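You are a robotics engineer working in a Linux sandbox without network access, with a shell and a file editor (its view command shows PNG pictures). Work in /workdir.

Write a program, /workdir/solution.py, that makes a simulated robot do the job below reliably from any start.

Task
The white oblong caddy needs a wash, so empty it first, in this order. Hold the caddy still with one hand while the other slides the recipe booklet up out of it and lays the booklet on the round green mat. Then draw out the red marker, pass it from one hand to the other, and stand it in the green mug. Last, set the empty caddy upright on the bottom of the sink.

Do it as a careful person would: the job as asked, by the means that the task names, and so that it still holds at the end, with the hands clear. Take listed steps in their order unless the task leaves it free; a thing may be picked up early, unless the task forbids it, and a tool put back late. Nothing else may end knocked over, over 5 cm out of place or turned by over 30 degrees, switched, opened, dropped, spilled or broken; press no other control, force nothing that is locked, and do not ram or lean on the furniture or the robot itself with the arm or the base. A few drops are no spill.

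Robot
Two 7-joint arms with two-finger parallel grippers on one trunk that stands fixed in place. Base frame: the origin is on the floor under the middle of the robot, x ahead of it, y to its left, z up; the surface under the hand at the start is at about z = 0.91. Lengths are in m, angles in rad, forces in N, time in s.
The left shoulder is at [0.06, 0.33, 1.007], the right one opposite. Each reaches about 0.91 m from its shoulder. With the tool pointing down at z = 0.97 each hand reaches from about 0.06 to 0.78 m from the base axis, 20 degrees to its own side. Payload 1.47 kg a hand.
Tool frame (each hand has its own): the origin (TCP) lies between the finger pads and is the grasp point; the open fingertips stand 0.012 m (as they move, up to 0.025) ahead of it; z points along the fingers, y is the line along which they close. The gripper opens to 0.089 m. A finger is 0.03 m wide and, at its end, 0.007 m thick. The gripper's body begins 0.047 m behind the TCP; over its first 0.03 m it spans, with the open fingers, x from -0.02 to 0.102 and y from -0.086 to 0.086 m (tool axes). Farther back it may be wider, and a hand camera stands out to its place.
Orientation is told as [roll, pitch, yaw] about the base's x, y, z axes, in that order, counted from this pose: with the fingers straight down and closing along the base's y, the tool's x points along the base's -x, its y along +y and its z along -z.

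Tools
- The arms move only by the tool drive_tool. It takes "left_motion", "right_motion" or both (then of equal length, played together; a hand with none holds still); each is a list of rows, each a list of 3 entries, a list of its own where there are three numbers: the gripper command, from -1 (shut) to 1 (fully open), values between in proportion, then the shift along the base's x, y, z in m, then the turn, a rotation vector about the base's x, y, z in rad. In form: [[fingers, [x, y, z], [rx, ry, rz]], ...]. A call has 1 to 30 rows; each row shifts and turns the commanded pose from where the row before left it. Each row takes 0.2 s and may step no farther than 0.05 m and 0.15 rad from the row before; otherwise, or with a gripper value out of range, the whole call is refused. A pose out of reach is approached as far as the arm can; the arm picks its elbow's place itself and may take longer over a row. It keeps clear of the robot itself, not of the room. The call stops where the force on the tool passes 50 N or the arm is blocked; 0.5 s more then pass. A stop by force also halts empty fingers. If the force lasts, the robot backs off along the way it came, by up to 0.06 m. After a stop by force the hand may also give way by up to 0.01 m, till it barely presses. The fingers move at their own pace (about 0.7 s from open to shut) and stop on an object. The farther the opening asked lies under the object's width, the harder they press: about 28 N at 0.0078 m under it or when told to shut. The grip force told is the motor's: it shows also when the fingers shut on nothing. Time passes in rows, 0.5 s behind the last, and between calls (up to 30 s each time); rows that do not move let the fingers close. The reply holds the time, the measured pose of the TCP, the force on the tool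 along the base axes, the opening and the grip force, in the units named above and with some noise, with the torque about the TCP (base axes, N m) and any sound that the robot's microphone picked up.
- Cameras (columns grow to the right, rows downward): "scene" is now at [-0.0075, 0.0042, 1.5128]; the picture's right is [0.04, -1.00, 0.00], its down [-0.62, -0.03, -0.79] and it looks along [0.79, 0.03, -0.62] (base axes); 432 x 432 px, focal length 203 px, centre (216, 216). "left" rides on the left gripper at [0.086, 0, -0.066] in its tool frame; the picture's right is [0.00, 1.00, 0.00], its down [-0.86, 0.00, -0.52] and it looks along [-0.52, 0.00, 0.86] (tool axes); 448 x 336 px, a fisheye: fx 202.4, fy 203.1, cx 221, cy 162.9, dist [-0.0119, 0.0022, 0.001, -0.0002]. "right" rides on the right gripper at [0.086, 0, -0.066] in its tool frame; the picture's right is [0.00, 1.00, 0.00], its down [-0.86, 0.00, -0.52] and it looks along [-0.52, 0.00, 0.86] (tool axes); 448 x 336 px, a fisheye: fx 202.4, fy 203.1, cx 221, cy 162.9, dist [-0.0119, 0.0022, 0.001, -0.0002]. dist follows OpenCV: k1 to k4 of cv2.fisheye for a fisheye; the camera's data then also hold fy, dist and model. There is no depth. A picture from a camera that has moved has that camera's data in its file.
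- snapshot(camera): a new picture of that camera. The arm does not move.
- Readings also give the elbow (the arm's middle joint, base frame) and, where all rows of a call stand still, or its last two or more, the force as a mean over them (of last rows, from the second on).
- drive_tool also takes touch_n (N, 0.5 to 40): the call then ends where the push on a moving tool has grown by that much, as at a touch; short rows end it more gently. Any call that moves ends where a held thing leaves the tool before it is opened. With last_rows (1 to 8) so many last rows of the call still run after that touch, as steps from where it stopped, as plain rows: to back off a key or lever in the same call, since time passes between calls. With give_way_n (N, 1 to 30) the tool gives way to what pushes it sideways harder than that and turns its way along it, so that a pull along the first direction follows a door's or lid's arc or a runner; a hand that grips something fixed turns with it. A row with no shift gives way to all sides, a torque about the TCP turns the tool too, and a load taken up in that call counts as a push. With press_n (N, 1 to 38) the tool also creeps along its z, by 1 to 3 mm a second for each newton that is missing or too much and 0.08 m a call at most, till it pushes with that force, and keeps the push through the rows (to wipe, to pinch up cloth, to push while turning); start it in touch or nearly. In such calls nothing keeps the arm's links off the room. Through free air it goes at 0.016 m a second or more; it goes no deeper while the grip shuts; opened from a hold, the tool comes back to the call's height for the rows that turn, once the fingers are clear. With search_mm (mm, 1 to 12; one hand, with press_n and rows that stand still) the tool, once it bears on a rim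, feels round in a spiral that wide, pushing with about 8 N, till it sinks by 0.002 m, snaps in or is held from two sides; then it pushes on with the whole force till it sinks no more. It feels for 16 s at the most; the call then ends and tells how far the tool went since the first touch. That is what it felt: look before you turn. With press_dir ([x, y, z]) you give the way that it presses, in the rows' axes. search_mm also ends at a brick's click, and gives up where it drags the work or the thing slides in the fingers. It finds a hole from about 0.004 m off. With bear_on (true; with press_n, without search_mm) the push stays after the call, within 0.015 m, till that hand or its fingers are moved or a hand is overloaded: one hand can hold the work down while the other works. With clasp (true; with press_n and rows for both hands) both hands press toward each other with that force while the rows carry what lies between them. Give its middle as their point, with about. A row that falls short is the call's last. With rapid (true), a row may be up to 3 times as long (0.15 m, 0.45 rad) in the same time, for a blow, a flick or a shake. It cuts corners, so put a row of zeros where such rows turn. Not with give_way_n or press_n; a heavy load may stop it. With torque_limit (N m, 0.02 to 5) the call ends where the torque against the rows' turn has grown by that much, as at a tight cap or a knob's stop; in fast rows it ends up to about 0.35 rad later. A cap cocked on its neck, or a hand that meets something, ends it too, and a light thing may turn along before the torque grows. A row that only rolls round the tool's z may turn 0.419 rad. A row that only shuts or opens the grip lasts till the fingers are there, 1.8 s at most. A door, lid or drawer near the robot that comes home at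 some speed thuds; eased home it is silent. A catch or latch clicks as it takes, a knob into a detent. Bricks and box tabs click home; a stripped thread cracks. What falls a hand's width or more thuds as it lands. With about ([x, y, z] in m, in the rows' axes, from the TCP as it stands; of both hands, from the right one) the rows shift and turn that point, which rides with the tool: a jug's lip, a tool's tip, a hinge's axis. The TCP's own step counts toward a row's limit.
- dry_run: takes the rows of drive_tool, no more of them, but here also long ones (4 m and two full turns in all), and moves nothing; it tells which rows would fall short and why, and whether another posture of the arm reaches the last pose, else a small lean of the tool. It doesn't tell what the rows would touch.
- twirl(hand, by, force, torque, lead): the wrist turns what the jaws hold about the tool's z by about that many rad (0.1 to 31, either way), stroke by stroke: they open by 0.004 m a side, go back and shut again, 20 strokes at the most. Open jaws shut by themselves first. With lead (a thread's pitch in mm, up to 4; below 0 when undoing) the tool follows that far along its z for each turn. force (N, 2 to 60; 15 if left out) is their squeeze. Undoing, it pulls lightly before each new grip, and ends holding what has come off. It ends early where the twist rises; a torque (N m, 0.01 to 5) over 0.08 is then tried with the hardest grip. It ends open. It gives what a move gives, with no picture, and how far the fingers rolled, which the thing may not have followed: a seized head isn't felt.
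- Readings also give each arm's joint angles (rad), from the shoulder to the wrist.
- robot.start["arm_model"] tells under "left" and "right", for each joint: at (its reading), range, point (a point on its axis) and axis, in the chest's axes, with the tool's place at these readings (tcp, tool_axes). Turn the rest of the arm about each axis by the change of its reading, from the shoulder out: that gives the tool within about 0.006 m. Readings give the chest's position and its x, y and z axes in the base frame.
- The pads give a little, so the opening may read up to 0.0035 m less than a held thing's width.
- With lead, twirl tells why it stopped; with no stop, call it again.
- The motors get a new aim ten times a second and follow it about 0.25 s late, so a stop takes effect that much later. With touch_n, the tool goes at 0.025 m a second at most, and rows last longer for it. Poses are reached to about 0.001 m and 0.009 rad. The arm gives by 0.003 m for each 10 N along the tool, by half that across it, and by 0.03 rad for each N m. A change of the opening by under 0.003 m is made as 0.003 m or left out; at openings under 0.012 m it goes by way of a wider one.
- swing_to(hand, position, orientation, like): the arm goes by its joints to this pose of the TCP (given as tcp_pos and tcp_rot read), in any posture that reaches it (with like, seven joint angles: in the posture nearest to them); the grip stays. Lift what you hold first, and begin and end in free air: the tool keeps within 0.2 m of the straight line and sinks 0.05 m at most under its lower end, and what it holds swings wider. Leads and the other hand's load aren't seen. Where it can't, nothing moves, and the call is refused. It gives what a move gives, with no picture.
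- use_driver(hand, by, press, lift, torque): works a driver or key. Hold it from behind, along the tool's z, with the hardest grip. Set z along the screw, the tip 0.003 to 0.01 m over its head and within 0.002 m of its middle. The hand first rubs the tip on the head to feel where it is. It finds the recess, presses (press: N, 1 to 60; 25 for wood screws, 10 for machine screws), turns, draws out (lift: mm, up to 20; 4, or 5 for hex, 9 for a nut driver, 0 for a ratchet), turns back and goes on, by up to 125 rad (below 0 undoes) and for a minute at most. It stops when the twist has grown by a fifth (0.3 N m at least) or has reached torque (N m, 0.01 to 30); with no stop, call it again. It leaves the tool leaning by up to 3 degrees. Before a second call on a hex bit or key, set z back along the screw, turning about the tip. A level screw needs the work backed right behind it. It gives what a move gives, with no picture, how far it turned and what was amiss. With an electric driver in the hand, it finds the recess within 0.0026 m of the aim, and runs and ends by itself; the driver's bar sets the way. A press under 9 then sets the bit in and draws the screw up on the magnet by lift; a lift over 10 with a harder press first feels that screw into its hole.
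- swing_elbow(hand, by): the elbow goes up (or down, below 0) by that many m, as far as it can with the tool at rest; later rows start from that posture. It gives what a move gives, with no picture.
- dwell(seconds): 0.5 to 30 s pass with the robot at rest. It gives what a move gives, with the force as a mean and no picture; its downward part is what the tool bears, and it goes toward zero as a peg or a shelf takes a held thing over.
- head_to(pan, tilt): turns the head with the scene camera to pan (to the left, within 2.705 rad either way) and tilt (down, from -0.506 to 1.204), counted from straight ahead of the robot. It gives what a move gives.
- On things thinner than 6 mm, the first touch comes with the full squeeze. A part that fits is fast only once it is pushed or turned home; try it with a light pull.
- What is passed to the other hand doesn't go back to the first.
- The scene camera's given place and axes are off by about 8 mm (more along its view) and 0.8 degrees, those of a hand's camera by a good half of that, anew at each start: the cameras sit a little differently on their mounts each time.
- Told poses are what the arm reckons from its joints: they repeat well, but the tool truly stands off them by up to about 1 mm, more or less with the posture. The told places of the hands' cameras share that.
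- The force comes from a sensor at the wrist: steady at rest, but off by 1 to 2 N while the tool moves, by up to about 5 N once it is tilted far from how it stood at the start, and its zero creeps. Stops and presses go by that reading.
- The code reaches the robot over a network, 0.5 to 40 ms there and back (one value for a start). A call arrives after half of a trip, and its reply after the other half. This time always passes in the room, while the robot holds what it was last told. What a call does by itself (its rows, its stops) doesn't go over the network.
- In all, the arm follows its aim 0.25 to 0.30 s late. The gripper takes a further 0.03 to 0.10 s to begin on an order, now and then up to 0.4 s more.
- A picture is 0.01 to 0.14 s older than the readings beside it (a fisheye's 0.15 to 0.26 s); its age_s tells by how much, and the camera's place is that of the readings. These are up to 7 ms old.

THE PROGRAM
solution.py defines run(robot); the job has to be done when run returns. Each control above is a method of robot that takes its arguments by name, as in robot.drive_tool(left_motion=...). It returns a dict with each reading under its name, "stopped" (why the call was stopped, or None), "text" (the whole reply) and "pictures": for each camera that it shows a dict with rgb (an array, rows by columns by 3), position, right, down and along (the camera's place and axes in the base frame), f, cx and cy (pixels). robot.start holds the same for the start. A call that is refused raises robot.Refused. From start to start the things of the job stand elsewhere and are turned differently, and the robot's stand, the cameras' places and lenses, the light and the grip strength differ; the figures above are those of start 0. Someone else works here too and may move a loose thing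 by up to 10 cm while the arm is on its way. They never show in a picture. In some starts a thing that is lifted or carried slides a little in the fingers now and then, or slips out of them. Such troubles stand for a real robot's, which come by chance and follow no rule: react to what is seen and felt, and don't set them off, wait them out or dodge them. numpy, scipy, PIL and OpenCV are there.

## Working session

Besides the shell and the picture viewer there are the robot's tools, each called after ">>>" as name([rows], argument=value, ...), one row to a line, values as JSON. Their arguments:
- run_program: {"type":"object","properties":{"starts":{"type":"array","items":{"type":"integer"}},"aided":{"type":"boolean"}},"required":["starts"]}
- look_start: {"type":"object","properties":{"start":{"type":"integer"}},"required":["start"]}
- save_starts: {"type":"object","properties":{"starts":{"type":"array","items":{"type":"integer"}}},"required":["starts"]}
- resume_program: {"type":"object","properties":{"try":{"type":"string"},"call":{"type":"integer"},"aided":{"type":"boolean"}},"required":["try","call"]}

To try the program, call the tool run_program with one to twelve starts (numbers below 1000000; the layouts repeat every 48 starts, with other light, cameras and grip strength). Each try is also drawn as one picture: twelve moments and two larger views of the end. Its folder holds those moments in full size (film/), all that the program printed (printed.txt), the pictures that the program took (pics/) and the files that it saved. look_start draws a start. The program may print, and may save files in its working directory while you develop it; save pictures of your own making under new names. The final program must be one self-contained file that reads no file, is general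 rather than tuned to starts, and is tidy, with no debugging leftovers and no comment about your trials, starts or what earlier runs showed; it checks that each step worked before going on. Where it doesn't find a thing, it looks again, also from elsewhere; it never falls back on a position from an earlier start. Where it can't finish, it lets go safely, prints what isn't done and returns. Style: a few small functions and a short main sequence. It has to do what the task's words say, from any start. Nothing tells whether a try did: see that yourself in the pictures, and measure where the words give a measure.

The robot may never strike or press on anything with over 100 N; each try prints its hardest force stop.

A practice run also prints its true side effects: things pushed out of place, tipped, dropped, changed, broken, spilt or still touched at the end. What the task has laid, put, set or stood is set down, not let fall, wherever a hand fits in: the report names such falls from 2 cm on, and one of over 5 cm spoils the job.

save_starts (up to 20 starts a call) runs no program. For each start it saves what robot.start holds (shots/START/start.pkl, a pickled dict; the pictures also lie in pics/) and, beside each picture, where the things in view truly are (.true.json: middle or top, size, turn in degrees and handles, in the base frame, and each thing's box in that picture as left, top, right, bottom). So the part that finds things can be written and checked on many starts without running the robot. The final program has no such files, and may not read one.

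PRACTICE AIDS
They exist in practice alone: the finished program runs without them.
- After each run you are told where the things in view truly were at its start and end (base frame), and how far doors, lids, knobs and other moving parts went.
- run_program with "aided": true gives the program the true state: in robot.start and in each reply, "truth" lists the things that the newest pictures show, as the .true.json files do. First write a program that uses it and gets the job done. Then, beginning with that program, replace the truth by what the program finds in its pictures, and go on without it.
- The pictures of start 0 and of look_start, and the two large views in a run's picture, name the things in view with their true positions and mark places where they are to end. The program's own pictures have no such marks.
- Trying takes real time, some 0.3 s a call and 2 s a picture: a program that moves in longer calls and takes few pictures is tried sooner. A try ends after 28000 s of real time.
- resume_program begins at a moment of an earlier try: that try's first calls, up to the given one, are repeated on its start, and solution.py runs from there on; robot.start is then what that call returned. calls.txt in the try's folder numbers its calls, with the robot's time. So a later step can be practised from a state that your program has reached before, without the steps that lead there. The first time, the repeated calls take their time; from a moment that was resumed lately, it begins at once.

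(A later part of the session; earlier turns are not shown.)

```bash
cd /workdir; cat src/a_head.py src/b_geom.py src/c_things.py src/d_arm.py src/e_plan.py
```

```text
"""Empty the caddy (booklet onto the mat, marker into the mug) and set it in the sink.

Things are found by fitting their known shapes to the pictures. Each move is picked from many
ways of doing it by rehearsing them on a model of the arms and of what has been seen.
Poses are 4 x 4 matrices in the base frame; most helpers also take stacks of them.
"""
from collections import namedtuple
from itertools import product

import cv2
import numpy as np
from scipy.spatial.distance import cdist
from scipy.spatial.transform import Rotation


class Trouble(Exception):
    """A step could not be done."""


class OutOfReach(Trouble):
    """No free way leads to any of the poses that would do."""


# ---------------------------------------------------------------- poses

X, Y, Z = np.eye(3)
inv = np.linalg.inv


def shift(*xyz):
    pose = np.eye(4)
    pose[:3, 3] = np.hstack(xyz)
    return pose


def turn(axis, degrees):
    pose = np.eye(4)
    pose[:3, :3] = Rotation.from_rotvec(np.radians(degrees) * np.asarray(axis)).as_matrix()
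    return pose


def aimed(z, y, at):
    """The frame at a point whose z axis is z and whose y axis is nearest to y."""
    x = np.cross(y, z)
    axes = np.column_stack([x, np.cross(z, x), z])
    pose = shift(at)
    pose[:3, :3] = axes / np.linalg.norm(axes, axis=0)
    return pose


def placed(pose, points):
    return np.asarray(points) @ pose[..., :3, :3].swapaxes(-1, -2) + pose[..., None, :3, 3]


def step_between(a, b):
    """The shift and the rotation vector, in base axes, that lead from pose a to pose b."""
    spin = Rotation.from_matrix(b[..., :3, :3] @ a[..., :3, :3].swapaxes(-1, -2)).as_rotvec()
    return np.concatenate([b[..., :3, 3] - a[..., :3, 3], spin], -1)


def stepped(pose, step):
    out = pose.copy()
    out[..., :3, :3] = Rotation.from_rotvec(step[..., 3:]).as_matrix() @ pose[..., :3, :3]
    out[..., :3, 3] += step[..., :3]
    return out


def grid(*axes):
    return np.array(list(product(*axes)), float)


def with_radius(points, radius):
    return np.column_stack([points, np.broadcast_to(radius, len(points))])


# ---------------------------------------------------------------- the things' shapes

TOP, SINK_FLOOR = 0.91, 0.74
CADDY = np.array([0.165, 0.058, 0.094])       # frame: under its middle, y toward the booklet
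BOOKLET = np.array([0.105, 0.006, 0.205])     # frame: at its middle
MARKER_LENGTH, CAP_RADIUS = 0.134, 0.0075     # frame: on the cap's end, z toward the tail
MUG_RADIUS, MUG_HEIGHT, MUG_FLOOR = 0.039, 0.095, 0.007
MAT_RADIUS, MAT_HEIGHT = 0.0895, 0.006
BOWL = np.array([0.346, 0.436])               # the sink's frame lies over its middle
BOOKLET_IN_CADDY = shift(-0.012, 0.024, 0.107) @ turn(X, -11)
MARKER_IN_CADDY = shift(0.0708, -0.0147, 0.1228) @ turn(Y, 212)

BALLS = {
    "caddy": with_radius(grid(np.linspace(-0.075, 0.075, 5), (-0.021, 0.021), (0.008, 0.086)), 0.009),
    "booklet": with_radius(grid(np.linspace(-0.05, 0.05, 4), [0], np.linspace(-0.1, 0.1, 7)), 0.004),
    "marker": with_radius(grid([0], [0], np.linspace(0.007, 0.127, 9)), CAP_RADIUS),
}


# An obstacle is a function that gives the distance of points from it.

def block(pose, size):
    into, half = inv(pose), np.asarray(size) / 2
    return lambda p: np.linalg.norm(np.maximum(abs(placed(into, p)) - half, 0), axis=-1)


def tube(pose, inner, outer, height):
    def distance(p):
        x, y, z = (p - pose[:3, 3]).T
        across = abs(np.hypot(x, y) - (inner + outer) / 2) - (outer - inner) / 2
        return np.hypot(np.maximum(across, 0), np.maximum(z - height, 0))
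    return distance


def balls(spheres):
    return lambda p: (cdist(p, spheres[:, :3]) - spheres[:, 3]).min(1)


def room(sink):
    """The counter with the sink's bowl, the wall, the tap and the robot's own trunk."""
    def counter(p):
        inside = (BOWL / 2 - 0.01 - abs(p[:, :2] - sink[:2, 3])).min(1)
        beside = np.hypot(np.maximum(inside, 0), np.maximum(p[:, 2] - TOP, 0))
        return np.minimum(beside, p[:, 2] - SINK_FLOOR)
    return [counter, lambda p: sink[0, 3] + 0.29 - p[:, 0],
            block(sink @ shift(0.15, 0, 0.295), (0.27, 0.05, 0.17)),
            block(sink @ shift(0.24, -0.025, 0.1), (0.09, 0.16, 0.22)),
            block(shift(-0.04, 0, 1.2), (0.12, 0.12, 1.0))]


def obstacle(name, pose):
    if name == "mug":
        body = tube(pose, MUG_RADIUS - 0.005, MUG_RADIUS + 0.001, MUG_HEIGHT)
        handle = tube(pose, MUG_RADIUS, 2 * MUG_RADIUS, MUG_HEIGHT - 0.008)
        return lambda p: np.minimum(body(p), handle(p))
    if name == "mat":
        return tube(pose, -MAT_RADIUS, MAT_RADIUS, MAT_HEIGHT)
    if name == "caddy":
        return block(pose @ shift(0, 0, CADDY[2] / 2), CADDY)
    if name == "booklet":
        return block(pose, BOOKLET)
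    return balls(with_radius(placed(pose, BALLS[name][:, :3]), CAP_RADIUS))


# ---------------------------------------------------------------- the arms' model

OPEN = 0.089
NO_LOAD = np.zeros((0, 4))
HAND_BODY = np.vstack([
    with_radius(grid((-0.006, 0.016), np.linspace(-0.04, 0.04, 5), [-0.061]), 0.016),
    with_radius(grid([0.003], (-0.022, 0.022), [-0.09]), 0.037),
    with_radius(grid([0], (-0.012, 0.012), (-0.125, -0.16)), 0.041),
    with_radius(grid([0], [0], (-0.21, -0.255)), 0.045),
    [[0.093, 0, -0.078, 0.024], [0.06, 0, -0.1, 0.013]]])


def tip_ahead(width):
    """How far the fingertips stand ahead of the TCP; they swing on links."""
    return np.sqrt(0.055 ** 2 - (width / 2 - 0.009) ** 2) - 0.030


def hand_balls(width):
    """Balls (x, y, z, radius) that fill the hand, in the tool frame."""
    half, tip = width / 2, tip_ahead(width)
    pad = grid((-0.011, 0, 0.011), [half + 0.0045], tip - np.array([0.004, 0.017, 0.031]))
    link = np.linspace([0, half + 0.013, tip - 0.045], [0, 0.053 + 0.56 * half, -0.04 - half / 2], 3)
    finger = np.vstack([with_radius(pad, 0.005), with_radius(link, 0.012)])
    return np.vstack([finger, finger * [1, -1, 1, 1], HAND_BODY])


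def dread(gap, scale):
    """A cost that grows as a gap closes, and is infinite once it has."""
    return np.where(gap > 0, (scale / (np.maximum(gap, 0) + scale / 3)) ** 2, np.inf)


class Arm:
    """Kinematics and outline of one arm; q is a stack of joint angles."""
    RADII = np.array([0.07, 0.07, 0.085, 0.065, 0.06, 0.06, 0.06, 0.06, 0.048, 0.048, 0.05])

    def __init__(self, side, start):
        model, chest = start["arm_model"][side], shift(start["chest position"])
        chest[:3, :3] = np.transpose(start["chest axes"])
        self.side, self.zero, self.limits = side, np.array(model["at"]), np.array(model["range"])
        self.points = placed(chest, model["point"])
        axes = np.array(model["axis"]) @ chest[:3, :3].T
        self.axes = axes / np.linalg.norm(axes, axis=1, keepdims=True)
        self.tool = chest @ aimed(model["tool_axes"][2], model["tool_axes"][1], model["tcp"])
        self.twists = np.zeros((7, 4, 4))
        self.twists[:, :3, :3] = np.cross(np.eye(3), self.axes[:, None])
        self.twists[:, :3, 3] = np.cross(self.points, self.axes)
        self.opening, self.load = OPEN, NO_LOAD
        self.read(start)

    def read(self, reply):
        self.q = np.array(reply[self.side + "_joint angles"])
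        self.width = reply[self.side + "_width"]
        self.pose = shift(reply[self.side + "_tcp_pos"])
        self.pose[:3, :3] = Rotation.from_euler("xyz", reply[self.side + "_tcp_rot"]).as_matrix() * [-1, 1, -1]

    def chain(self, q):
        """Points on the joints' axes, the axes, and the tool's pose."""
        angle = (q - self.zero)[..., None, None]
        links = np.eye(4) + np.sin(angle) * self.twists + (1 - np.cos(angle)) * (self.twists @ self.twists)
        for j in range(1, 7):
            links[:, j] = links[:, j - 1] @ links[:, j]
        points = (links[..., :3, :3] @ self.points[..., None])[..., 0] + links[..., :3, 3]
        return points, (links[..., :3, :3] @ self.axes[..., None])[..., 0], links[:, 6] @ self.tool

    def toward(self, q, goal, rounds=2, damping=1e-5):
        """Least joint motion toward the goal poses, as the robot makes it, and what is left to go."""
        for _ in range(rounds):
            points, axes, tool = self.chain(q)
            jacobian = np.concatenate([np.cross(axes, tool[:, None, :3, 3] - points), axes], 2)
            error = step_between(tool, goal)
            normal = jacobian.swapaxes(1, 2) @ jacobian + damping * np.eye(6)
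            change = (jacobian @ np.linalg.solve(normal, error[..., None]))[..., 0]
            q = q + change / np.maximum(1, abs(change).max(1, keepdims=True) / 0.5)
        return q, np.linalg.norm(error, axis=1)

    def outline(self, q, width, load=NO_LOAD):
        """Centres and radii of the balls that fill the arm, the hand and what it holds."""
        points, axes, tool = self.chain(q)
        shoulder, elbow, wrist = points[:, 1], points[:, 3], points[:, 4]
        forearm = axes[:, 4] * np.sum((elbow - wrist) * axes[:, 4], 1, keepdims=True)
        links = [shoulder + t * (elbow - shoulder) for t in (0.4, 0.7, 1)]
        links += [wrist + t * forearm for t in (0.9, 0.72, 0.54, 0.36, 0.2)]
        links += [wrist + t * axes[:, 5] for t in (-0.04, 0.04, 0)]
        hand = np.vstack([hand_balls(width), load])
        return (np.concatenate([np.stack(links, 1), placed(tool, hand[:, :3])], 1),
                np.concatenate([self.RADII, hand[:, 3]]))

    def spheres(self, q=None, width=None):
        centres, radii = self.outline((self.q if q is None else q)[None], width or self.width, self.load)
        return with_radius(centres[0], radii)

    def strain(self, q, width, load, obstacles, margin):
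        """Cost of postures: nearness to obstacles, to itself, to joint ends and to full stretch."""
        centres, radii = self.outline(q, width, load)
        flat, links = centres.reshape(-1, 3), len(self.RADII)
        padded = radii + 0.008 * (np.arange(len(radii)) < links)
        cost = sum(dread((o(flat).reshape(len(q), -1) - padded).min(1) - margin, 0.012) for o in obstacles)
        own = np.linalg.norm(centres[:, links:, None] - centres[:, None, :6], axis=-1)
        cost += dread((own - radii[links:, None] - radii[:6]).min((1, 2)), 0.012)
        cost += dread(np.minimum(q - self.limits[:, 0], self.limits[:, 1] - q) - 0.1, 0.15).sum(1)
        return cost + dread(q[:, 3] - 0.6, 0.12) + 20 * np.maximum(1.22 - centres[:, 2, 2], 0) ** 2 * 3


# ---------------------------------------------------------------- planning

# One straight piece of a move, for each way of doing it: end poses, opening, load and obstacles.
Leg = namedtuple("Leg", "poses width load obstacles")
SEEDS = grid([0], [0], [0], [1.6], (-1.3, 0, 1.3), [1.3], (-2, 0, 2))


def follow(arm, q, poses, leg, margin):
    """Rehearse paths (steps x ways of poses) from postures q; give their costs and end postures."""
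    q, cost = q.copy(), np.zeros(len(q))
    for goal in poses:
        live = np.flatnonzero(np.isfinite(cost))
        if not len(live):
            break
        moved, miss = arm.toward(q[live], goal[live], 3)
        strain = arm.strain(moved, leg.width, leg.load, leg.obstacles, margin)
        strain[(miss > 0.004) | (abs(moved - q[live]).max(1) > 0.6)] = np.inf
        q[live], cost[live] = moved, np.maximum(cost[live], strain)
    return cost, q


def rehearse(arm, q, legs, ways):
    """Cost of running through the legs from postures q, and the postures after each leg."""
    total, postures, here = np.zeros(len(q)), [], legs[0].poses[ways]
    for leg in legs:
        live = np.flatnonzero(np.isfinite(total))
        q = q.copy()
        if len(live):
            step = step_between(here[live], leg.poses[ways[live]])
            count = int(np.linalg.norm(step[:, :3], axis=1).max() / 0.02) + 1
            poses = [stepped(here[live], step * (k + 1) / count) for k in range(count)]
            cost, q[live] = follow(arm, q[live], poses, leg, 0.001)
            total[live] += cost
        here = leg.poses[ways]
        postures.append(q)
    return total, np.stack(postures, 1)


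def rank(arm, legs, bias=0):
    """The ways that can be done, best first: their indices, costs and postures."""
    goals = legs[0].poses
    near = np.linalg.norm(placed(goals, [[0, 0, -0.247]])[:, 0] - arm.points[1], axis=1) < 0.72
    ways = np.repeat(np.flatnonzero(near), len(SEEDS))
    if not len(ways):
        return ways, np.zeros(0), np.zeros((0, len(legs), 7))
    q = np.tile(SEEDS, (near.sum(), 1))
    heading = goals[ways, :3, 3] - 0.2 * goals[ways, :3, 2] - arm.points[1]
    q[:, 0] = np.arctan2(heading[:, 1], heading[:, 0]) * arm.axes[0, 2]
    q, miss = arm.toward(q, goals[ways], 16, 1e-3)
    q = (q + np.pi) % (2 * np.pi) - np.pi
    keep = np.flatnonzero(miss < 0.01)
    keep = keep[np.unique(np.column_stack([ways, np.round(q[:, 4:] / 1.2)])[keep], axis=0, return_index=True)[1]]
    cost, postures = rehearse(arm, q[keep], legs, ways[keep])
    cost += np.broadcast_to(bias, len(goals))[ways[keep]]
    order = np.argsort(cost)[:np.isfinite(cost).sum()]
    return ways[keep][order], cost[order], postures[order]


def routes(arm, goals, rng):
    """Joint paths (steps x routes) from the present posture to the goals, arching up at random."""
    ends = [np.broadcast_to(arm.q, goals.shape), goals]
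    wild = rng.uniform(0, 1, (len(goals), 1)) ** 2
    bends = []
    for q in ends:
        rise = np.zeros((len(q), 6))
        rise[:, :3] = wild * rng.normal([-0.1, 0, 0.2], 0.12, (len(q), 3))
        lifted = arm.toward(q, stepped(arm.chain(q)[2], rise), 2, 1e-2)[0]
        bends.append(lifted + wild * rng.normal(0, 0.25, q.shape))
    t = np.linspace(0, 1, 37)[1:, None, None]
    return (1 - t) ** 3 * ends[0] + 3 * t * (1 - t) * ((1 - t) * bends[0] + t * bends[1]) + t ** 3 * ends[1]


def plan(arm, legs, rng, bias=0, outlook=None):
    """Choose a way and a free path to its first pose. outlook(way, postures) prices what follows."""
    ways, cost, postures = rank(arm, legs, bias)
    extra = np.broadcast_to(bias, len(legs[0].poses)).astype(float)
    if outlook:
        firsts = np.sort(np.unique(ways, return_index=True)[1])[:30]
        later = np.full(len(extra), np.inf)
        later[ways[firsts]] = [outlook(ways[k], postures[k]) for k in firsts]
        cost, extra = cost + later[ways], extra + later
    cost = cost + 0.15 * np.linalg.norm(postures[:, 0] - arm.q, axis=1)
    order = np.argsort(cost)[:np.isfinite(cost).sum()]
    best, result = np.inf, None
    for attempt in range(4 if len(order) else 0):
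        picks = np.resize(order[:12 * (attempt + 1)], 144)
        joints = routes(arm, postures[picks, 0], rng)
        poses = np.array([arm.chain(q)[2] for q in joints])
        poses[-1] = legs[0].poses[ways[picks]]
        total, q = follow(arm, np.tile(arm.q, (len(picks), 1)), poses, legs[0], 0.006)
        total += 0.15 * np.linalg.norm(np.diff(joints, axis=0), axis=2).sum(0) + extra[ways[picks]]
        live = np.flatnonzero(np.isfinite(total))
        total[live] += rehearse(arm, q[live], legs, ways[picks[live]])[0]
        k = np.argmin(total)
        if total[k] < best:
            best, result = total[k], (ways[picks[k]], poses[:, k], total[k])
        if best < cost[order[0]] + 3:
            break
    return result
```

```bash
cd /workdir; cat src/f_ways.py src/g_truth.py src/h_job.py src/z_dbg.py
```

```text
# ---------------------------------------------------------------- ways to grip and to set down

def back(distance):
    return shift(0, 0, -distance)


def up(distance):
    return shift(0, 0, distance)


def both_rolls(grips):
    return np.array([grip @ turn(Z, roll) for grip in grips for roll in (0, 180)])


def slanted(lean, x, z):
    """A grip at (x, 0, z) that closes along y and comes from above, leaning toward +x."""
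    return shift(x, 0, z) @ turn(Y, 180 + lean)


def on_marker(about, depth, lean, tip):
    """A grip whose axis crosses the marker at a depth under the cap's end, this far ahead of the TCP."""
    return turn(Z, about) @ up(depth) @ turn(Y, lean) @ back(tip)


def booklet_in_slot(lean, y=0.005, z=0.006):
    return shift(-0.012, y, z) @ turn(X, -lean) @ up(BOOKLET[2] / 2)


HOLDS = both_rolls(slanted(end * lean, end * 0.062, z)
                   for end, lean, z in product((1, -1), range(10, 75, 8), (0.06, 0.08)))
CARRIES = both_rolls(slanted(lean, 0.0005 * lean, 0.075) for lean in range(-45, 46, 15))
BOOKLET_GRIPS = both_rolls(
    [slanted(lean, x, 0.092) for lean, x in product(range(-30, 31, 15), (-0.03, 0, 0.03))]
    + [slanted(side * lean, side * 0.04, 0.08) for side, lean in product((1, -1), range(45, 91, 15))])
CAP_GRIPS = both_rolls(on_marker(about, 0.01 - lean / 15000, lean, 0.014)
                       for about, lean in product(range(0, 360, 30), (15, 35, 55)))


def lay_ways(mat, held):
    """Tool poses that stand the held booklet's far edge on the mat, so that it will lie centred."""
    reach = placed(held, grid(*np.outer(BOOKLET / 2, (-1, 1))))[:, 2].max()
    poses = [mat @ turn(Z, heading) @ shift(reach - held[2, 3], 0, MAT_HEIGHT) @ turn(Y, 90 + pitch)
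             @ turn(Z, roll) @ shift(-held[0, 3], 0, -reach)
             for heading, pitch, roll in product(range(0, 360, 15), (40, 46), (90, -90))]
    return np.array(poses), reach


def let_down(standing, reach, opening, share=1.0):
    """The tool's pose when the booklet's near edge has ridden the lower finger that share of the way down."""
    along, across = standing[:3, 2], standing[:3, 1] * np.sign(standing[2, 1])
    foot, level = standing[:3, 3] + reach * along, along * [1, 1, 0] / np.hypot(*along[:2])
    lowest = TOP + MAT_HEIGHT + 0.004 + 0.008 * across[2] - tip_ahead(opening) * along[2]
    first = np.arcsin(-along[2]) - opening / 2 / reach
    angle = first + share * (np.arcsin((lowest - foot[2]) / reach) - first)
    pose = standing.copy()
    pose[:3, 3] = foot + reach * (np.sin(angle) * Z - np.cos(angle) * level) + across * opening / 2
    return pose


def mug_ways(mug, held):
    """Tool poses that stand the held marker on the mug's floor, its top a little beyond the middle."""
    toward = -np.sign(held[0, 2])
    return np.array([mug @ turn(Z, heading) @ shift(0.004 * toward, 0, MUG_FLOOR + 0.001)
                     @ turn(Y, 180 + lean * toward) @ back(MARKER_LENGTH) @ inv(held)
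                     for heading, lean in product(range(0, 360, 15), (-5, 0, 5))])


def sink_spots(sink):
    """Places for the caddy on the sink's floor that leave the drain free."""
    spots = [shift(x, y, SINK_FLOOR - TOP) @ turn(Z, yaw)
             for x, y, yaw in product((-0.075, -0.045, -0.01), (-0.115, -0.08, 0.08, 0.115), range(0, 360, 15))]
    return np.array([sink @ s for s in spots if block(s, CADDY)(np.array([[0.023, 0, s[2, 3]]]))[0] > 0.05])


def counter_spots(sink, caddy):
    """Places for the caddy that lie wholly on the wood beside the sink."""
    spots = np.array([shift(x, y, TOP) @ turn(Z, yaw) @ shift(-caddy[:3, 3]) @ caddy
                      for x, y, yaw in product(np.arange(0.4, 0.6, 0.04), np.arange(-0.15, 0.1, 0.05),
                                               range(-60, 61, 30))])
    corners = placed(inv(sink) @ spots, grid((-0.083, 0.083), (-0.03, 0.03), [0]))
    return spots[(corners[..., 0].min(1) > -0.28) & (corners[..., 1].max(1) < -0.29)]


def from_truth(job, name):
    T = DBG.truth
    if name == "caddy" or (name == "booklet" and job.inside) or (name == "marker" and not len(job.left.load)):
        c = T["white recipe caddy"]
        job.at["caddy"] = shift(c["centre"][:2], TOP) @ turn(Z, c["yaw"])
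        if job.inside: job.at["booklet"] = job.at["caddy"] @ BOOKLET_IN_CADDY
        if job.inside or name == "marker": job.at["marker"] = job.at["caddy"] @ MARKER_IN_CADDY
    if name == "mat": job.at["mat"] = shift(T["green trivet_goal"]["top"][:2], TOP)
    if name == "mug":
        if "mug_goal" in T: job.at["mug"] = shift(T["mug_goal"]["top"][:2], TOP)
        else:
            m = T["mug"]; a = np.radians(m["yaw"]); job.at["mug"] = shift(np.array(m["centre"][:2]) - 0.018 * np.array([np.cos(a), np.sin(a)]), TOP)
def locate(job, name):
    DBG.look(job, "locate " + name)
    from_truth(job, name)
def survey(job):
    for arm, sign in ((job.left, 1), (job.right, -1)):
        job.drive(arm, shift(0.3, sign * 0.25, 1.27) @ turn(Z, -sign * 20) @ turn(Y, 165))
    DBG.look(job, "survey")
    job.sink = shift(DBG.truth["sink bowl inside_goal"]["top"][:2], TOP)
    for n in ("caddy", "mat", "mug"): from_truth(job, n)


# ---------------------------------------------------------------- moving

def rows_along(start, poses, pace):
    """Steps along the poses, in lots of at most 30 that each ease in and out."""
    path = np.concatenate([[start], poses])
    steps = step_between(path[:-1], path[1:])
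    effort = np.maximum(np.linalg.norm(steps[:, :3], axis=1) / 0.045, np.linalg.norm(steps[:, 3:], axis=1) / 0.135)
    marks = np.cumsum(np.r_[0, effort / pace + 1e-9])
    lots = int(marks[-1] / 19) + 1
    t = np.linspace(0, 1, int(1.5 * marks[-1] / lots) + 3)
    for lot in range(lots):
        where = np.interp((lot + t * t * (3 - 2 * t)) * marks[-1] / lots, marks, np.arange(len(path)))
        k = np.minimum(where.astype(int), len(steps) - 1)
        points = stepped(path[k], steps[k] * (where - k)[:, None])
        yield step_between(points[:-1], points[1:])


class Job:
    """The robot, and what is known of the room."""

    def __init__(self, robot):
        self.robot, self.rng = robot, np.random.default_rng(0)
        self.left, self.right = Arm("left", robot.start), Arm("right", robot.start)
        self.sink, self.at = None, {}

    def other(self, arm):
        return self.right if arm is self.left else self.left

    def obstacles(self, arm, *but):
        things = [obstacle(name, pose) for name, pose in self.at.items() if name not in but]
        return room(self.sink) + things + ([balls(self.other(arm).spheres())] if arm else [])

    def send(self, arm, steps, **stops):
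        rows = [[2 * arm.opening / OPEN - 1, step[:3].tolist(), step[3:].tolist()] for step in steps]
        reply = self.robot.drive_tool(**{arm.side + "_motion": rows}, **stops)
        self.left.read(reply)
        self.right.read(reply)
        DBG.sent(self, arm, reply, len(rows), stops)
        return reply["stopped"]

    def drive(self, arm, *poses, pace=1.0, **stops):
        """Lead the tool through the poses; tell why it stopped early, if it did."""
        for steps in rows_along(arm.pose, poses, pace):
            stopped = self.send(arm, steps, **stops)
            if stopped:
                return stopped

    def fingers(self, arm, opening):
        if abs(opening - arm.opening) > 0.001:
            arm.opening = opening
            self.send(arm, np.zeros((1, 6)))

    def travel(self, arm, legs, bias=0, outlook=None):
        """Go to the first pose of the best way through the legs; give that way's index."""
        found = plan(arm, legs, self.rng, bias, outlook)
        if not found:
            raise OutOfReach(f"the {arm.side} arm finds no free way")
        way, path, cost = found
        DBG.note('plan', arm.side, way, round(cost, 1))
        if not len(arm.load):
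            arm.opening = legs[0].width
        self.drive(arm, *path)
        return way




import pickle, time
def dprint(*a):
    if DBG.console: print(*a)
    else:
        with open('dbg.txt','a') as f: print(*a,file=f)
class DBG:
    console = False
    log = []; truth = {}; t = 0; last = None
    def begin(job):
        DBG.t0 = time.time(); DBG.job = job
        DBG.keep(job.robot.start)
    def keep(reply):
        if reply.get("truth"):
            DBG.truth.update({t["name"] + ("_goal" if "top" in t else ""): t for t in reply["truth"]})
    def sent(job, arm, reply, n, stops):
        DBG.t = reply["time"]; DBG.last = reply
        dprint(f"{reply['time']:6.1f} {arm.side[0]} n={n} {stops or ''} p={reply[arm.side+'_tcp_pos']} w={arm.width} F={reply[arm.side+'_wrist_force']} q={np.round(arm.q,2).tolist()}",
              ("STOP " + reply["stopped"]) if reply["stopped"] else "", reply.get("sound", ""))
        extra = [k for k in reply if not k.startswith(("left", "right", "chest", "head")) and k not in ("stopped", "text", "time", "truth", "pictures")]
        extra = [k for k in extra if not k.startswith('stopped in')]
        if extra: dprint("     extra", {k: reply[k] for k in extra})
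    def note(*a): dprint("   #", *a)
    def look(job, tag, cams=("scene", "left", "right")):
        pics = {}; fresh = {}
        for c in cams:
            r = job.robot.snapshot(camera=c); pics[c] = r["pictures"][c]; DBG.keep(r)
            fresh.update({t["name"] + ("_goal" if "top" in t else ""): t for t in r.get("truth", [])})
        DBG.log.append(dict(tag=tag, t=DBG.t, pics=pics, truth=dict(DBG.truth), fresh=fresh, at=dict(job.at), sink=job.sink,
                            arms={a.side: dict(q=a.q, pose=a.pose, width=a.width, held=getattr(a, "held", None), load=a.load) for a in (job.left, job.right)}))
        dprint("   look", len(DBG.log) - 1, tag, {k[:10]: (v["centre"], v.get("yaw"), v.get("tilt")) for k, v in fresh.items() if "centre" in v and k[:3] not in ("tap", "sil")})
    def end(job):
        dprint("real", time.time() - DBG.t0)
        pickle.dump(dict(start=job.robot.start, log=DBG.log), open("log.pkl", "wb"))
    def slid(job): pass
```

```bash
cd /workdir; cat src/i_steps.py; cat fake.py; cat dev.py show.py
```

```text
# ---------------------------------------------------------------- the steps

def load_of(name, held):
    return with_radius(placed(held, BALLS[name][:, :3]), BALLS[name][:, 3])


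def grasp_legs(grips, opening, obstacles, stand_off=0.065):
    return [Leg(grips @ back(stand_off), opening, NO_LOAD, obstacles), Leg(grips, opening, NO_LOAD, obstacles)]


def best_cost(arm, legs, bias=0):
    return rank(arm, legs, bias)[1][:1].min(initial=np.inf)


def reach_for(job, arm, name, ways, bias=0, outlook=None):
    """Go to the first pose of one of ways(), look at the thing again, and give that way's poses."""
    for _ in range(5):
        way = job.travel(arm, ways(), bias, outlook)
        before = job.at[name]
        locate(job, name)
        if np.linalg.norm(step_between(before, job.at[name]) * [1, 1, 1, 0.1, 0.1, 0.1]) < 0.015:
            return way, [leg.poses[way] for leg in ways()]
    raise Trouble(f"the {name} does not stay in one place")


def close_on(job, arm, poses, width):
    job.drive(arm, poses[0])
    job.drive(arm, poses[1], touch_n=6)
    job.fingers(arm, 0)
    return abs(arm.width - width) < 0.005


def take(job, arm, name):
    """Note that the thing now rides in the hand."""
    arm.held = inv(arm.pose) @ job.at.pop(name)
    arm.load = load_of(name, arm.held)


def let_go(job, arm, name, opening):
    job.at[name] = arm.pose @ arm.held
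    arm.load = NO_LOAD
    job.fingers(arm, opening)


def park(job, arm):
    sign = 1 if arm is job.left else -1
    poses = np.array([shift(x, sign * y, 1.27) @ turn(Y, 165) @ turn(Z, yaw)
                      for x, y, yaw in product((0.3, 0.36), (0.25, 0.33), range(0, 360, 45))])
    job.travel(arm, [Leg(poses, OPEN, NO_LOAD, job.obstacles(arm))])


def booklet_legs(job, obstacles):
    """Ways to grip the booklet and slide it out; the slot lets it lean toward the arm meanwhile."""
    leans = list(product((9, 3), (5, -15, -35)))
    caddy = job.at["caddy"]
    grips = np.concatenate([caddy @ booklet_in_slot(first) @ BOOKLET_GRIPS for first, _ in leans])
    outs = np.concatenate([caddy @ booklet_in_slot(last, 0.014, 0.125) @ BOOKLET_GRIPS for _, last in leans])
    bias = np.repeat([0.1 * (9 - first) + 0.02 * (5 - last) for first, last in leans], len(BOOKLET_GRIPS))
    bias += np.tile(8 * abs(np.cross(BOOKLET_GRIPS[:, :3, 3], BOOKLET_GRIPS[:, :3, 2])[:, 1]), len(leans))
    standing = obstacles + [obstacle("booklet", job.at["booklet"])]
    return grasp_legs(grips, 0.08, standing) + [Leg(outs, BOOKLET[1], NO_LOAD, obstacles)], bias


def marker_legs(job, obstacles):
    marker = job.at["marker"]
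    grips = marker @ CAP_GRIPS
    out = shift(-0.13 * marker[:3, 2]) @ grips
    return grasp_legs(grips, 0.045, obstacles + [obstacle("marker", marker)], 0.05) + [Leg(out, 0.015, NO_LOAD, obstacles)]


def carry_legs(job, obstacles):
    grips = job.at["caddy"] @ CARRIES
    return (grasp_legs(grips, OPEN, obstacles + [obstacle("caddy", job.at["caddy"])])
            + [Leg(up(0.05) @ grips, CADDY[1], NO_LOAD, obstacles)])


def grip_caddy_end(job, arm, outlook=None):
    def ways():
        above = [block(job.at["booklet"] @ up(0.06), BOOKLET + [0, 0, 0.12])] if job.inside else []
        return grasp_legs(job.at["caddy"] @ HOLDS, OPEN, job.obstacles(arm) + above)
    way, poses = reach_for(job, arm, "caddy", ways, 0, outlook)
    ok = close_on(job, arm, poses, CADDY[1])
    DBG.note("caddy gripped", ok)


def bring_closer(job):
    """Slide the caddy to where both arms reach it well."""
    inside = [name for name in ("booklet", "marker") if name in job.at and abs(placed(inv(job.at["caddy"]), [job.at[name][:3, 3]])[0, :2]).max() < 0.08]

    def slide_legs(arm, grip):
        spots = counter_spots(job.sink, job.at["caddy"])
        moves = spots @ inv(job.at["caddy"])
        load = np.vstack([load_of(name, inv(grip) @ job.at[name]) for name in ["caddy"] + inside])
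        around = job.obstacles(arm, "caddy", *inside)
        legs = [Leg(np.tile(up(0.004) @ grip, (len(spots), 1, 1)), CADDY[1], load, around), Leg(up(0.004) @ moves @ grip, CADDY[1], load, around),
                Leg(moves @ grip @ back(0.07), OPEN, NO_LOAD, around)]
        return legs, 40 * np.hypot(spots[:, 0, 3] - 0.45, spots[:, 1, 3] + 0.03) + 2 * abs(moves[:, 0, 1])

    def best_slide(arm, q, grip):
        legs, bias = slide_legs(arm, grip)
        ways = np.arange(len(bias))
        cost = rehearse(arm, np.tile(q, (len(ways), 1)), legs, ways)[0] + bias
        return cost.min(), legs[1].poses[cost.argmin()]
    for arm in (job.left, job.right):
        try:
            grip_caddy_end(job, arm, lambda way, q: best_slide(arm, q[-1], job.at["caddy"] @ HOLDS[way])[0])
        except OutOfReach:
            continue
        grip = arm.pose
        cost, goal = best_slide(arm, arm.q, grip)
        DBG.note("slide", arm.side, cost)
        job.drive(arm, up(0.004) @ grip, goal, up(-0.004) @ goal, pace=0.4)
        for name in ["caddy"] + inside:
            job.at[name] = arm.pose @ inv(grip) @ job.at[name]
        release(job, arm, OPEN)
        park(job, arm)
        DBG.slid(job)
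        return locate(job, "caddy")
    raise Trouble("neither hand reaches the caddy")


def within_reach(job, step):
    for _ in range(3):
        try:
            return step(job)
        except OutOfReach:
            DBG.note("out of reach", step.__name__)
            bring_closer(job)
    raise Trouble("the caddy stays out of reach")


def hold_caddy(job):
    legs, bias = booklet_legs(job, job.obstacles(None, "booklet"))
    ways, _, postures = rank(job.right, legs, bias)

    def booklet_cost(_, left_postures):
        left = [balls(job.left.spheres(left_postures[-1], CADDY[1]))]
        beside = [leg._replace(obstacles=leg.obstacles + left) for leg in legs]
        picks = np.arange(len(ways))[::len(ways) // 80 + 1]
        return (rehearse(job.right, postures[picks, 0], beside, ways[picks])[0] + bias[ways[picks]]).min(initial=np.inf)
    grip_caddy_end(job, job.left, booklet_cost)


def draw_booklet(job):
    arm = job.right
    ways = lambda: booklet_legs(job, job.obstacles(arm, "booklet"))[0]
    way, poses = reach_for(job, arm, "booklet", ways, booklet_legs(job, [])[1])
    ok = close_on(job, arm, poses, BOOKLET[1] - 0.001)
    DBG.note("booklet gripped", ok, way)
    job.at["booklet"] = arm.pose @ inv(BOOKLET_GRIPS[way % len(BOOKLET_GRIPS)])
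    take(job, arm, "booklet")
    job.inside = False
    job.drive(arm, poses[2], pace=0.4)
    DBG.look(job, "booklet out")


def lay_booklet(job):
    arm, gap = job.right, 0.042

    def ways():
        standing, reach = lay_ways(job.at["mat"], arm.held)
        low = np.array([let_down(pose, reach, gap) for pose in standing])
        out = low.copy()
        out[:, :2, 3] -= 0.06 * low[:, :2, 2]
        obstacles, lying = job.obstacles(arm), []
        return [Leg(up(0.05) @ standing, BOOKLET[1], arm.load, obstacles), Leg(up(0.015) @ standing, BOOKLET[1], arm.load, obstacles),
                Leg(low, gap, NO_LOAD, obstacles), Leg(out, gap, NO_LOAD, obstacles), Leg(up(0.06) @ out, gap, NO_LOAD, obstacles)]
    way, poses = reach_for(job, arm, "mat", ways)
    job.drive(arm, poses[0], poses[1])
    job.drive(arm, up(-0.035) @ poses[1], touch_n=3, pace=0.1)
    DBG.look(job, "booklet touch")
    standing = arm.pose
    reach = (standing[2, 3] - TOP - MAT_HEIGHT) / -standing[2, 2]
    DBG.note("reach", reach, lay_ways(job.at["mat"], arm.held)[1])
    let_go(job, arm, "booklet", gap)
    job.drive(arm, *[let_down(standing, reach, gap, share) for share in np.linspace(0.2, 1, 5)], pace=0.3)
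    DBG.look(job, "booklet low")
    job.drive(arm, shift(-0.06 * standing[:2, 2], 0) @ arm.pose, pace=0.15)
    job.drive(arm, up(0.06) @ arm.pose)
    job.at["booklet"] = job.at["mat"] @ up(0.009) @ turn(X, 90)
    DBG.look(job, "booklet laid")


def release(job, arm, opening, distance=0.07):
    job.fingers(arm, opening)
    job.drive(arm, arm.pose @ back(distance), pace=0.5)


def draw_marker(job):
    arm = job.left
    way, poses = reach_for(job, arm, "marker", lambda: marker_legs(job, job.obstacles(arm, "marker")))
    ok = close_on(job, arm, poses, 0.014)
    DBG.note("marker gripped", ok, way)
    take(job, arm, "marker")
    job.drive(arm, poses[2], pace=0.4)
    DBG.look(job, "marker out")


def mug_legs(job, held, obstacles):
    standing, load = mug_ways(job.at["mug"], held), load_of("marker", held)
    return [Leg(up(0.075) @ standing @ back(0.075), 0.014, load, obstacles), Leg(up(0.115) @ standing, 0.014, load, obstacles), Leg(up(0.004) @ standing, 0.014, load, obstacles),
            Leg(standing @ back(0.004), 0.022, NO_LOAD, obstacles), Leg(standing @ back(0.06), 0.022, NO_LOAD, obstacles)]


def pass_marker(job):
    giver, taker = job.left, job.right
    kinds = list(product((0.04, 0.044, 0.048, 0.052, 0.056), (-45, -58)))
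    prices = [best_cost(taker, mug_legs(job, inv(on_marker(0, depth, lean, 0.011)), job.obstacles(None)))
              for depth, lean in kinds]
    DBG.note("prices", np.round(prices, 1))
    takes = np.array([on_marker(about, depth, lean, 0.011) for about in range(0, 360, 30) for depth, lean in kinds])
    bias = np.tile(prices, 12)

    def take_legs(marker, giving):
        obstacles, grips = job.obstacles(None, "marker") + [balls(giving[:-len(giver.load)])], marker @ takes
        return (grasp_legs(grips, 0.04, obstacles + [obstacle("marker", marker)])
                + [Leg(grips, 0.014, NO_LOAD, obstacles)])
    offers = np.array([shift(x, y, 1.17) @ turn(X, tilt) @ turn(Z, yaw) @ turn(Y, 180) @ inv(giver.held)
                       for (x, y), tilt, yaw in product(((0.4, 0), (0.48, -0.05)), (-20, 0, 20), range(0, 360, 30))])
    around = job.obstacles(giver)
    job.travel(giver, [Leg(offers, 0.014, giver.load, around), Leg(offers @ back(0.07), 0.03, NO_LOAD, around)], 0,
               lambda way, q: best_cost(taker, take_legs(offers[way] @ giver.held, giver.spheres(q[0])), bias))
    job.at["marker"] = giver.pose @ giver.held
    way, poses = reach_for(job, taker, "marker", lambda: take_legs(job.at["marker"], giver.spheres()), bias)
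    ok = close_on(job, taker, poses, 0.014)
    DBG.note("marker taken", ok, way // len(kinds), kinds[way % len(kinds)])
    DBG.look(job, "marker both")
    job.at["marker"] = aimed(job.at["marker"][:3, 2], taker.pose[:3, 1], job.at["marker"][:3, 3])
    take(job, taker, "marker")
    giver.load = NO_LOAD
    release(job, giver, 0.03)
    DBG.look(job, "marker passed")


def stand_marker(job):
    arm = job.right
    way, poses = reach_for(job, arm, "mug", lambda: mug_legs(job, arm.held, job.obstacles(arm)))
    poses = poses[1:]
    job.drive(arm, poses[0])
    job.drive(arm, up(0.03) @ poses[1], pace=0.4)
    job.drive(arm, up(-0.012) @ poses[1], touch_n=3, pace=0.1)
    DBG.note("short of floor", arm.pose[2, 3] - poses[1][2, 3] + 0.004)
    DBG.look(job, "marker in")
    let_go(job, arm, "marker", 0.022)
    job.drive(arm, arm.pose @ back(0.06), pace=0.3)
    DBG.look(job, "marker stood")


def sink_caddy(job):
    arm = job.left
    way, poses = reach_for(job, arm, "caddy", lambda: carry_legs(job, job.obstacles(arm, "caddy")),
                           np.repeat(abs(np.arange(-45, 46, 15)) / 30, 2))
    ok = close_on(job, arm, poses, CADDY[1])
    take(job, arm, "caddy")
    job.drive(arm, poses[2], pace=0.5)
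    standing, obstacles = sink_spots(job.sink) @ inv(arm.held), job.obstacles(arm)
    legs = [Leg(up(0.21) @ standing, CADDY[1], arm.load, obstacles), Leg(up(0.02) @ standing, CADDY[1], arm.load, obstacles),
            Leg(standing, 0.08, NO_LOAD, obstacles), Leg(up(0.21) @ standing, 0.08, NO_LOAD, obstacles)]
    way = job.travel(arm, legs)
    DBG.look(job, "over sink")
    job.drive(arm, up(0.025) @ standing[way], pace=0.5)
    job.drive(arm, up(-0.015) @ standing[way], touch_n=4, pace=0.1)
    DBG.note("short of floor", arm.pose[2, 3] - standing[way][2, 3])
    let_go(job, arm, "caddy", 0.08)
    job.drive(arm, up(0.21) @ standing[way], pace=0.7)
    DBG.look(job, "caddy set")


def run(robot):
    job = Job(robot)
    DBG.begin(job)
    job.inside = True
    try:
        survey(job)
        within_reach(job, hold_caddy)
        draw_booklet(job)
        lay_booklet(job)
        release(job, job.left, OPEN)
        park(job, job.right)
        within_reach(job, draw_marker)
        pass_marker(job)
        park(job, job.left)
        stand_marker(job)
        park(job, job.right)
        within_reach(job, sink_caddy)
        park(job, job.left)
    except Trouble as trouble:
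        print("Not done:", trouble)
    finally:
        DBG.end(job)
import pickle,sys,time,numpy as np
import solution as S
ALL=pickle.load(open('all.pkl','rb'))
class Fake:
    class Refused(Exception): pass
    def __init__(s,n):
        s.start=pickle.load(open(f'shots/{n}/start.pkl','rb')); T=dict(ALL[n]); c=T['white recipe caddy']
        if 'mug' not in T and 'mug_goal' not in T: T['mug_goal']=dict(name='mug',top=[c['centre'][0]+0.22,c['centre'][1]-0.02,0.917])
        s.start['truth']=list(T.values()); s.r=dict(s.start); s.A={h:S.Arm(h,s.start) for h in ('left','right')}; s.t=0
    def snapshot(s,camera): return dict(pictures={camera:None})
    def drive_tool(s,touch_n=None,**k):
        for key,rows in k.items():
            if not key.endswith('motion'): continue
            h=key.split('_')[0];A=s.A[h];assert len(rows)<=30
            for g,d,w in rows:
                assert np.linalg.norm(d)<=0.05 and np.linalg.norm(w)<=0.15,(d,w)
                for _ in range(2):
                    A.pose=S.stepped(A.pose,np.r_[d,w]/2); q,m=A.toward(A.q[None],A.pose[None],3); A.q=q[0]
                    if m[0]>0.003 or (A.q<A.limits[:,0]).any() or (A.q>A.limits[:,1]).any(): print('!!LIMIT',h,A.q,m)
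            s.t+=0.2*len(rows)+0.5
            s.r.update({h+'_joint angles':A.q.tolist(),h+'_tcp_pos':A.pose[:3,3].round(4).tolist(),h+'_width':max((g+1)/2*0.089,0.01),'time':s.t,
              h+'_tcp_rot':S.Rotation.from_matrix(A.pose[:3,:3]*[-1,1,-1]).as_euler('xyz').tolist()})
        s.r.pop('arm_model',0)
        return dict(s.r)
def slid(job):
    c=job.at['caddy'];S.DBG.truth['white recipe caddy']=dict(centre=c[:3,3].tolist(),yaw=np.degrees(np.arctan2(c[1,0],c[0,0])));print('   # slid to',c[:2,3].round(3),round(S.DBG.truth['white recipe caddy']['yaw']))
S.DBG.slid=slid
if __name__=='__main__':
    for n in map(int,sys.argv[1:]):
        S.DBG.truth={};S.DBG.console=True;S.DBG.end=lambda job:None;t=time.time();print('=== start',n)
        S.run(Fake(n));print('took',round(time.time()-t,1),'sim',round(S.DBG.t))
import numpy as np, cv2, pickle
from scipy.spatial.transform import Rotation as Rot
np.set_printoptions(precision=4,suppress=True,linewidth=170)
R0=np.diag([-1.,1,-1])
def rot(r,h): return Rot.from_euler('xyz',r[h+'_tcp_rot']).as_matrix()@R0
def project(p,X):
    d=(np.asarray(X,float)-p['position'])@np.array([p['right'],p['down'],p['along']]).T
    if 'dist' not in p: return np.stack([p['cx']+p['f']*d[...,0]/d[...,2],p['cy']+p['f']*d[...,1]/d[...,2]],-1)
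    r=np.hypot(d[...,0],d[...,1])+1e-12; th=np.arctan2(r,d[...,2]); k=p['dist']
    s=th*(1+k[0]*th**2+k[1]*th**4+k[2]*th**6+k[3]*th**8)/r
    return np.stack([p['cx']+p['f']*s*d[...,0],p['cy']+p['fy']*s*d[...,1]],-1)
def ortho(p,o,ex,ey,xr,yr,res=0.0005,grid=0.02):
    xs=np.arange(xr[0],xr[1],res);ys=np.arange(yr[0],yr[1],res)
    X=np.array(o)+xs[None,:,None]*np.array(ex)+ys[:,None,None]*np.array(ey)
    uv=project(p,X).astype(np.float32)
    im=cv2.remap(np.ascontiguousarray(p['rgb']),uv[...,0],uv[...,1],cv2.INTER_CUBIC)
    if grid:
        ov=im.copy()
        for k in range(int(np.ceil(xr[0]/grid)),int(xr[1]/grid)+1):
            c=int(round((k*grid-xr[0])/res)); cv2.line(ov,(c,0),(c,len(ys)),(255,0,0) if k==0 else (0,120,255),1); cv2.putText(im,f'{k*grid*100:.0f}',(c+1,10),0,0.35,(255,0,0)); cv2.putText(ov,f'{k*grid*100:.0f}',(c+1,10),0,0.35,(255,0,0))
        for k in range(int(np.ceil(yr[0]/grid)),int(yr[1]/grid)+1):
            c=int(round((k*grid-yr[0])/res)); cv2.line(ov,(0,c),(len(xs),c),(255,0,0) if k==0 else (0,120,255),1); cv2.putText(im,f'{k*grid*100:.0f}',(1,c-1),0,0.35,(255,0,0)); cv2.putText(ov,f'{k*grid*100:.0f}',(1,c-1),0,0.35,(255,0,0))
        im=cv2.addWeighted(im,0.6,ov,0.4,0)
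    return im
def mont(ims,nc,path):
    h=max(i.shape[0] for i in ims);w=max(i.shape[1] for i in ims)
    M=np.zeros((h*((len(ims)+nc-1)//nc),w*nc,3),np.uint8)
    for k,i in enumerate(ims): M[(k//nc)*h:(k//nc)*h+i.shape[0],(k%nc)*w:(k%nc)*w+i.shape[1]]=i
    cv2.imwrite(path,M[...,::-1])
import sys,glob
from dev import *
run=glob.glob('runs/'+sys.argv[1]+'*')[0]
L=pickle.load(open(run+'/log.pkl','rb'))['log']
ims=[]
for a in sys.argv[2].split(','):
    i=int(a.rstrip('slr'))
    for c in ('scene','left','right'):
        if c[0] in a and c in L[i]['pics']:
            im=L[i]['pics'][c]['rgb'].copy()
            if c=='scene': im=np.ascontiguousarray(im[40:376])
            cv2.putText(im,f"{i}{c[0]} {L[i]['tag']}",(3,14),0,0.5,(255,0,0)); ims.append(im)
mont(ims,int(sys.argv[3]) if len(sys.argv)>3 else 4,'v/a.png')
```

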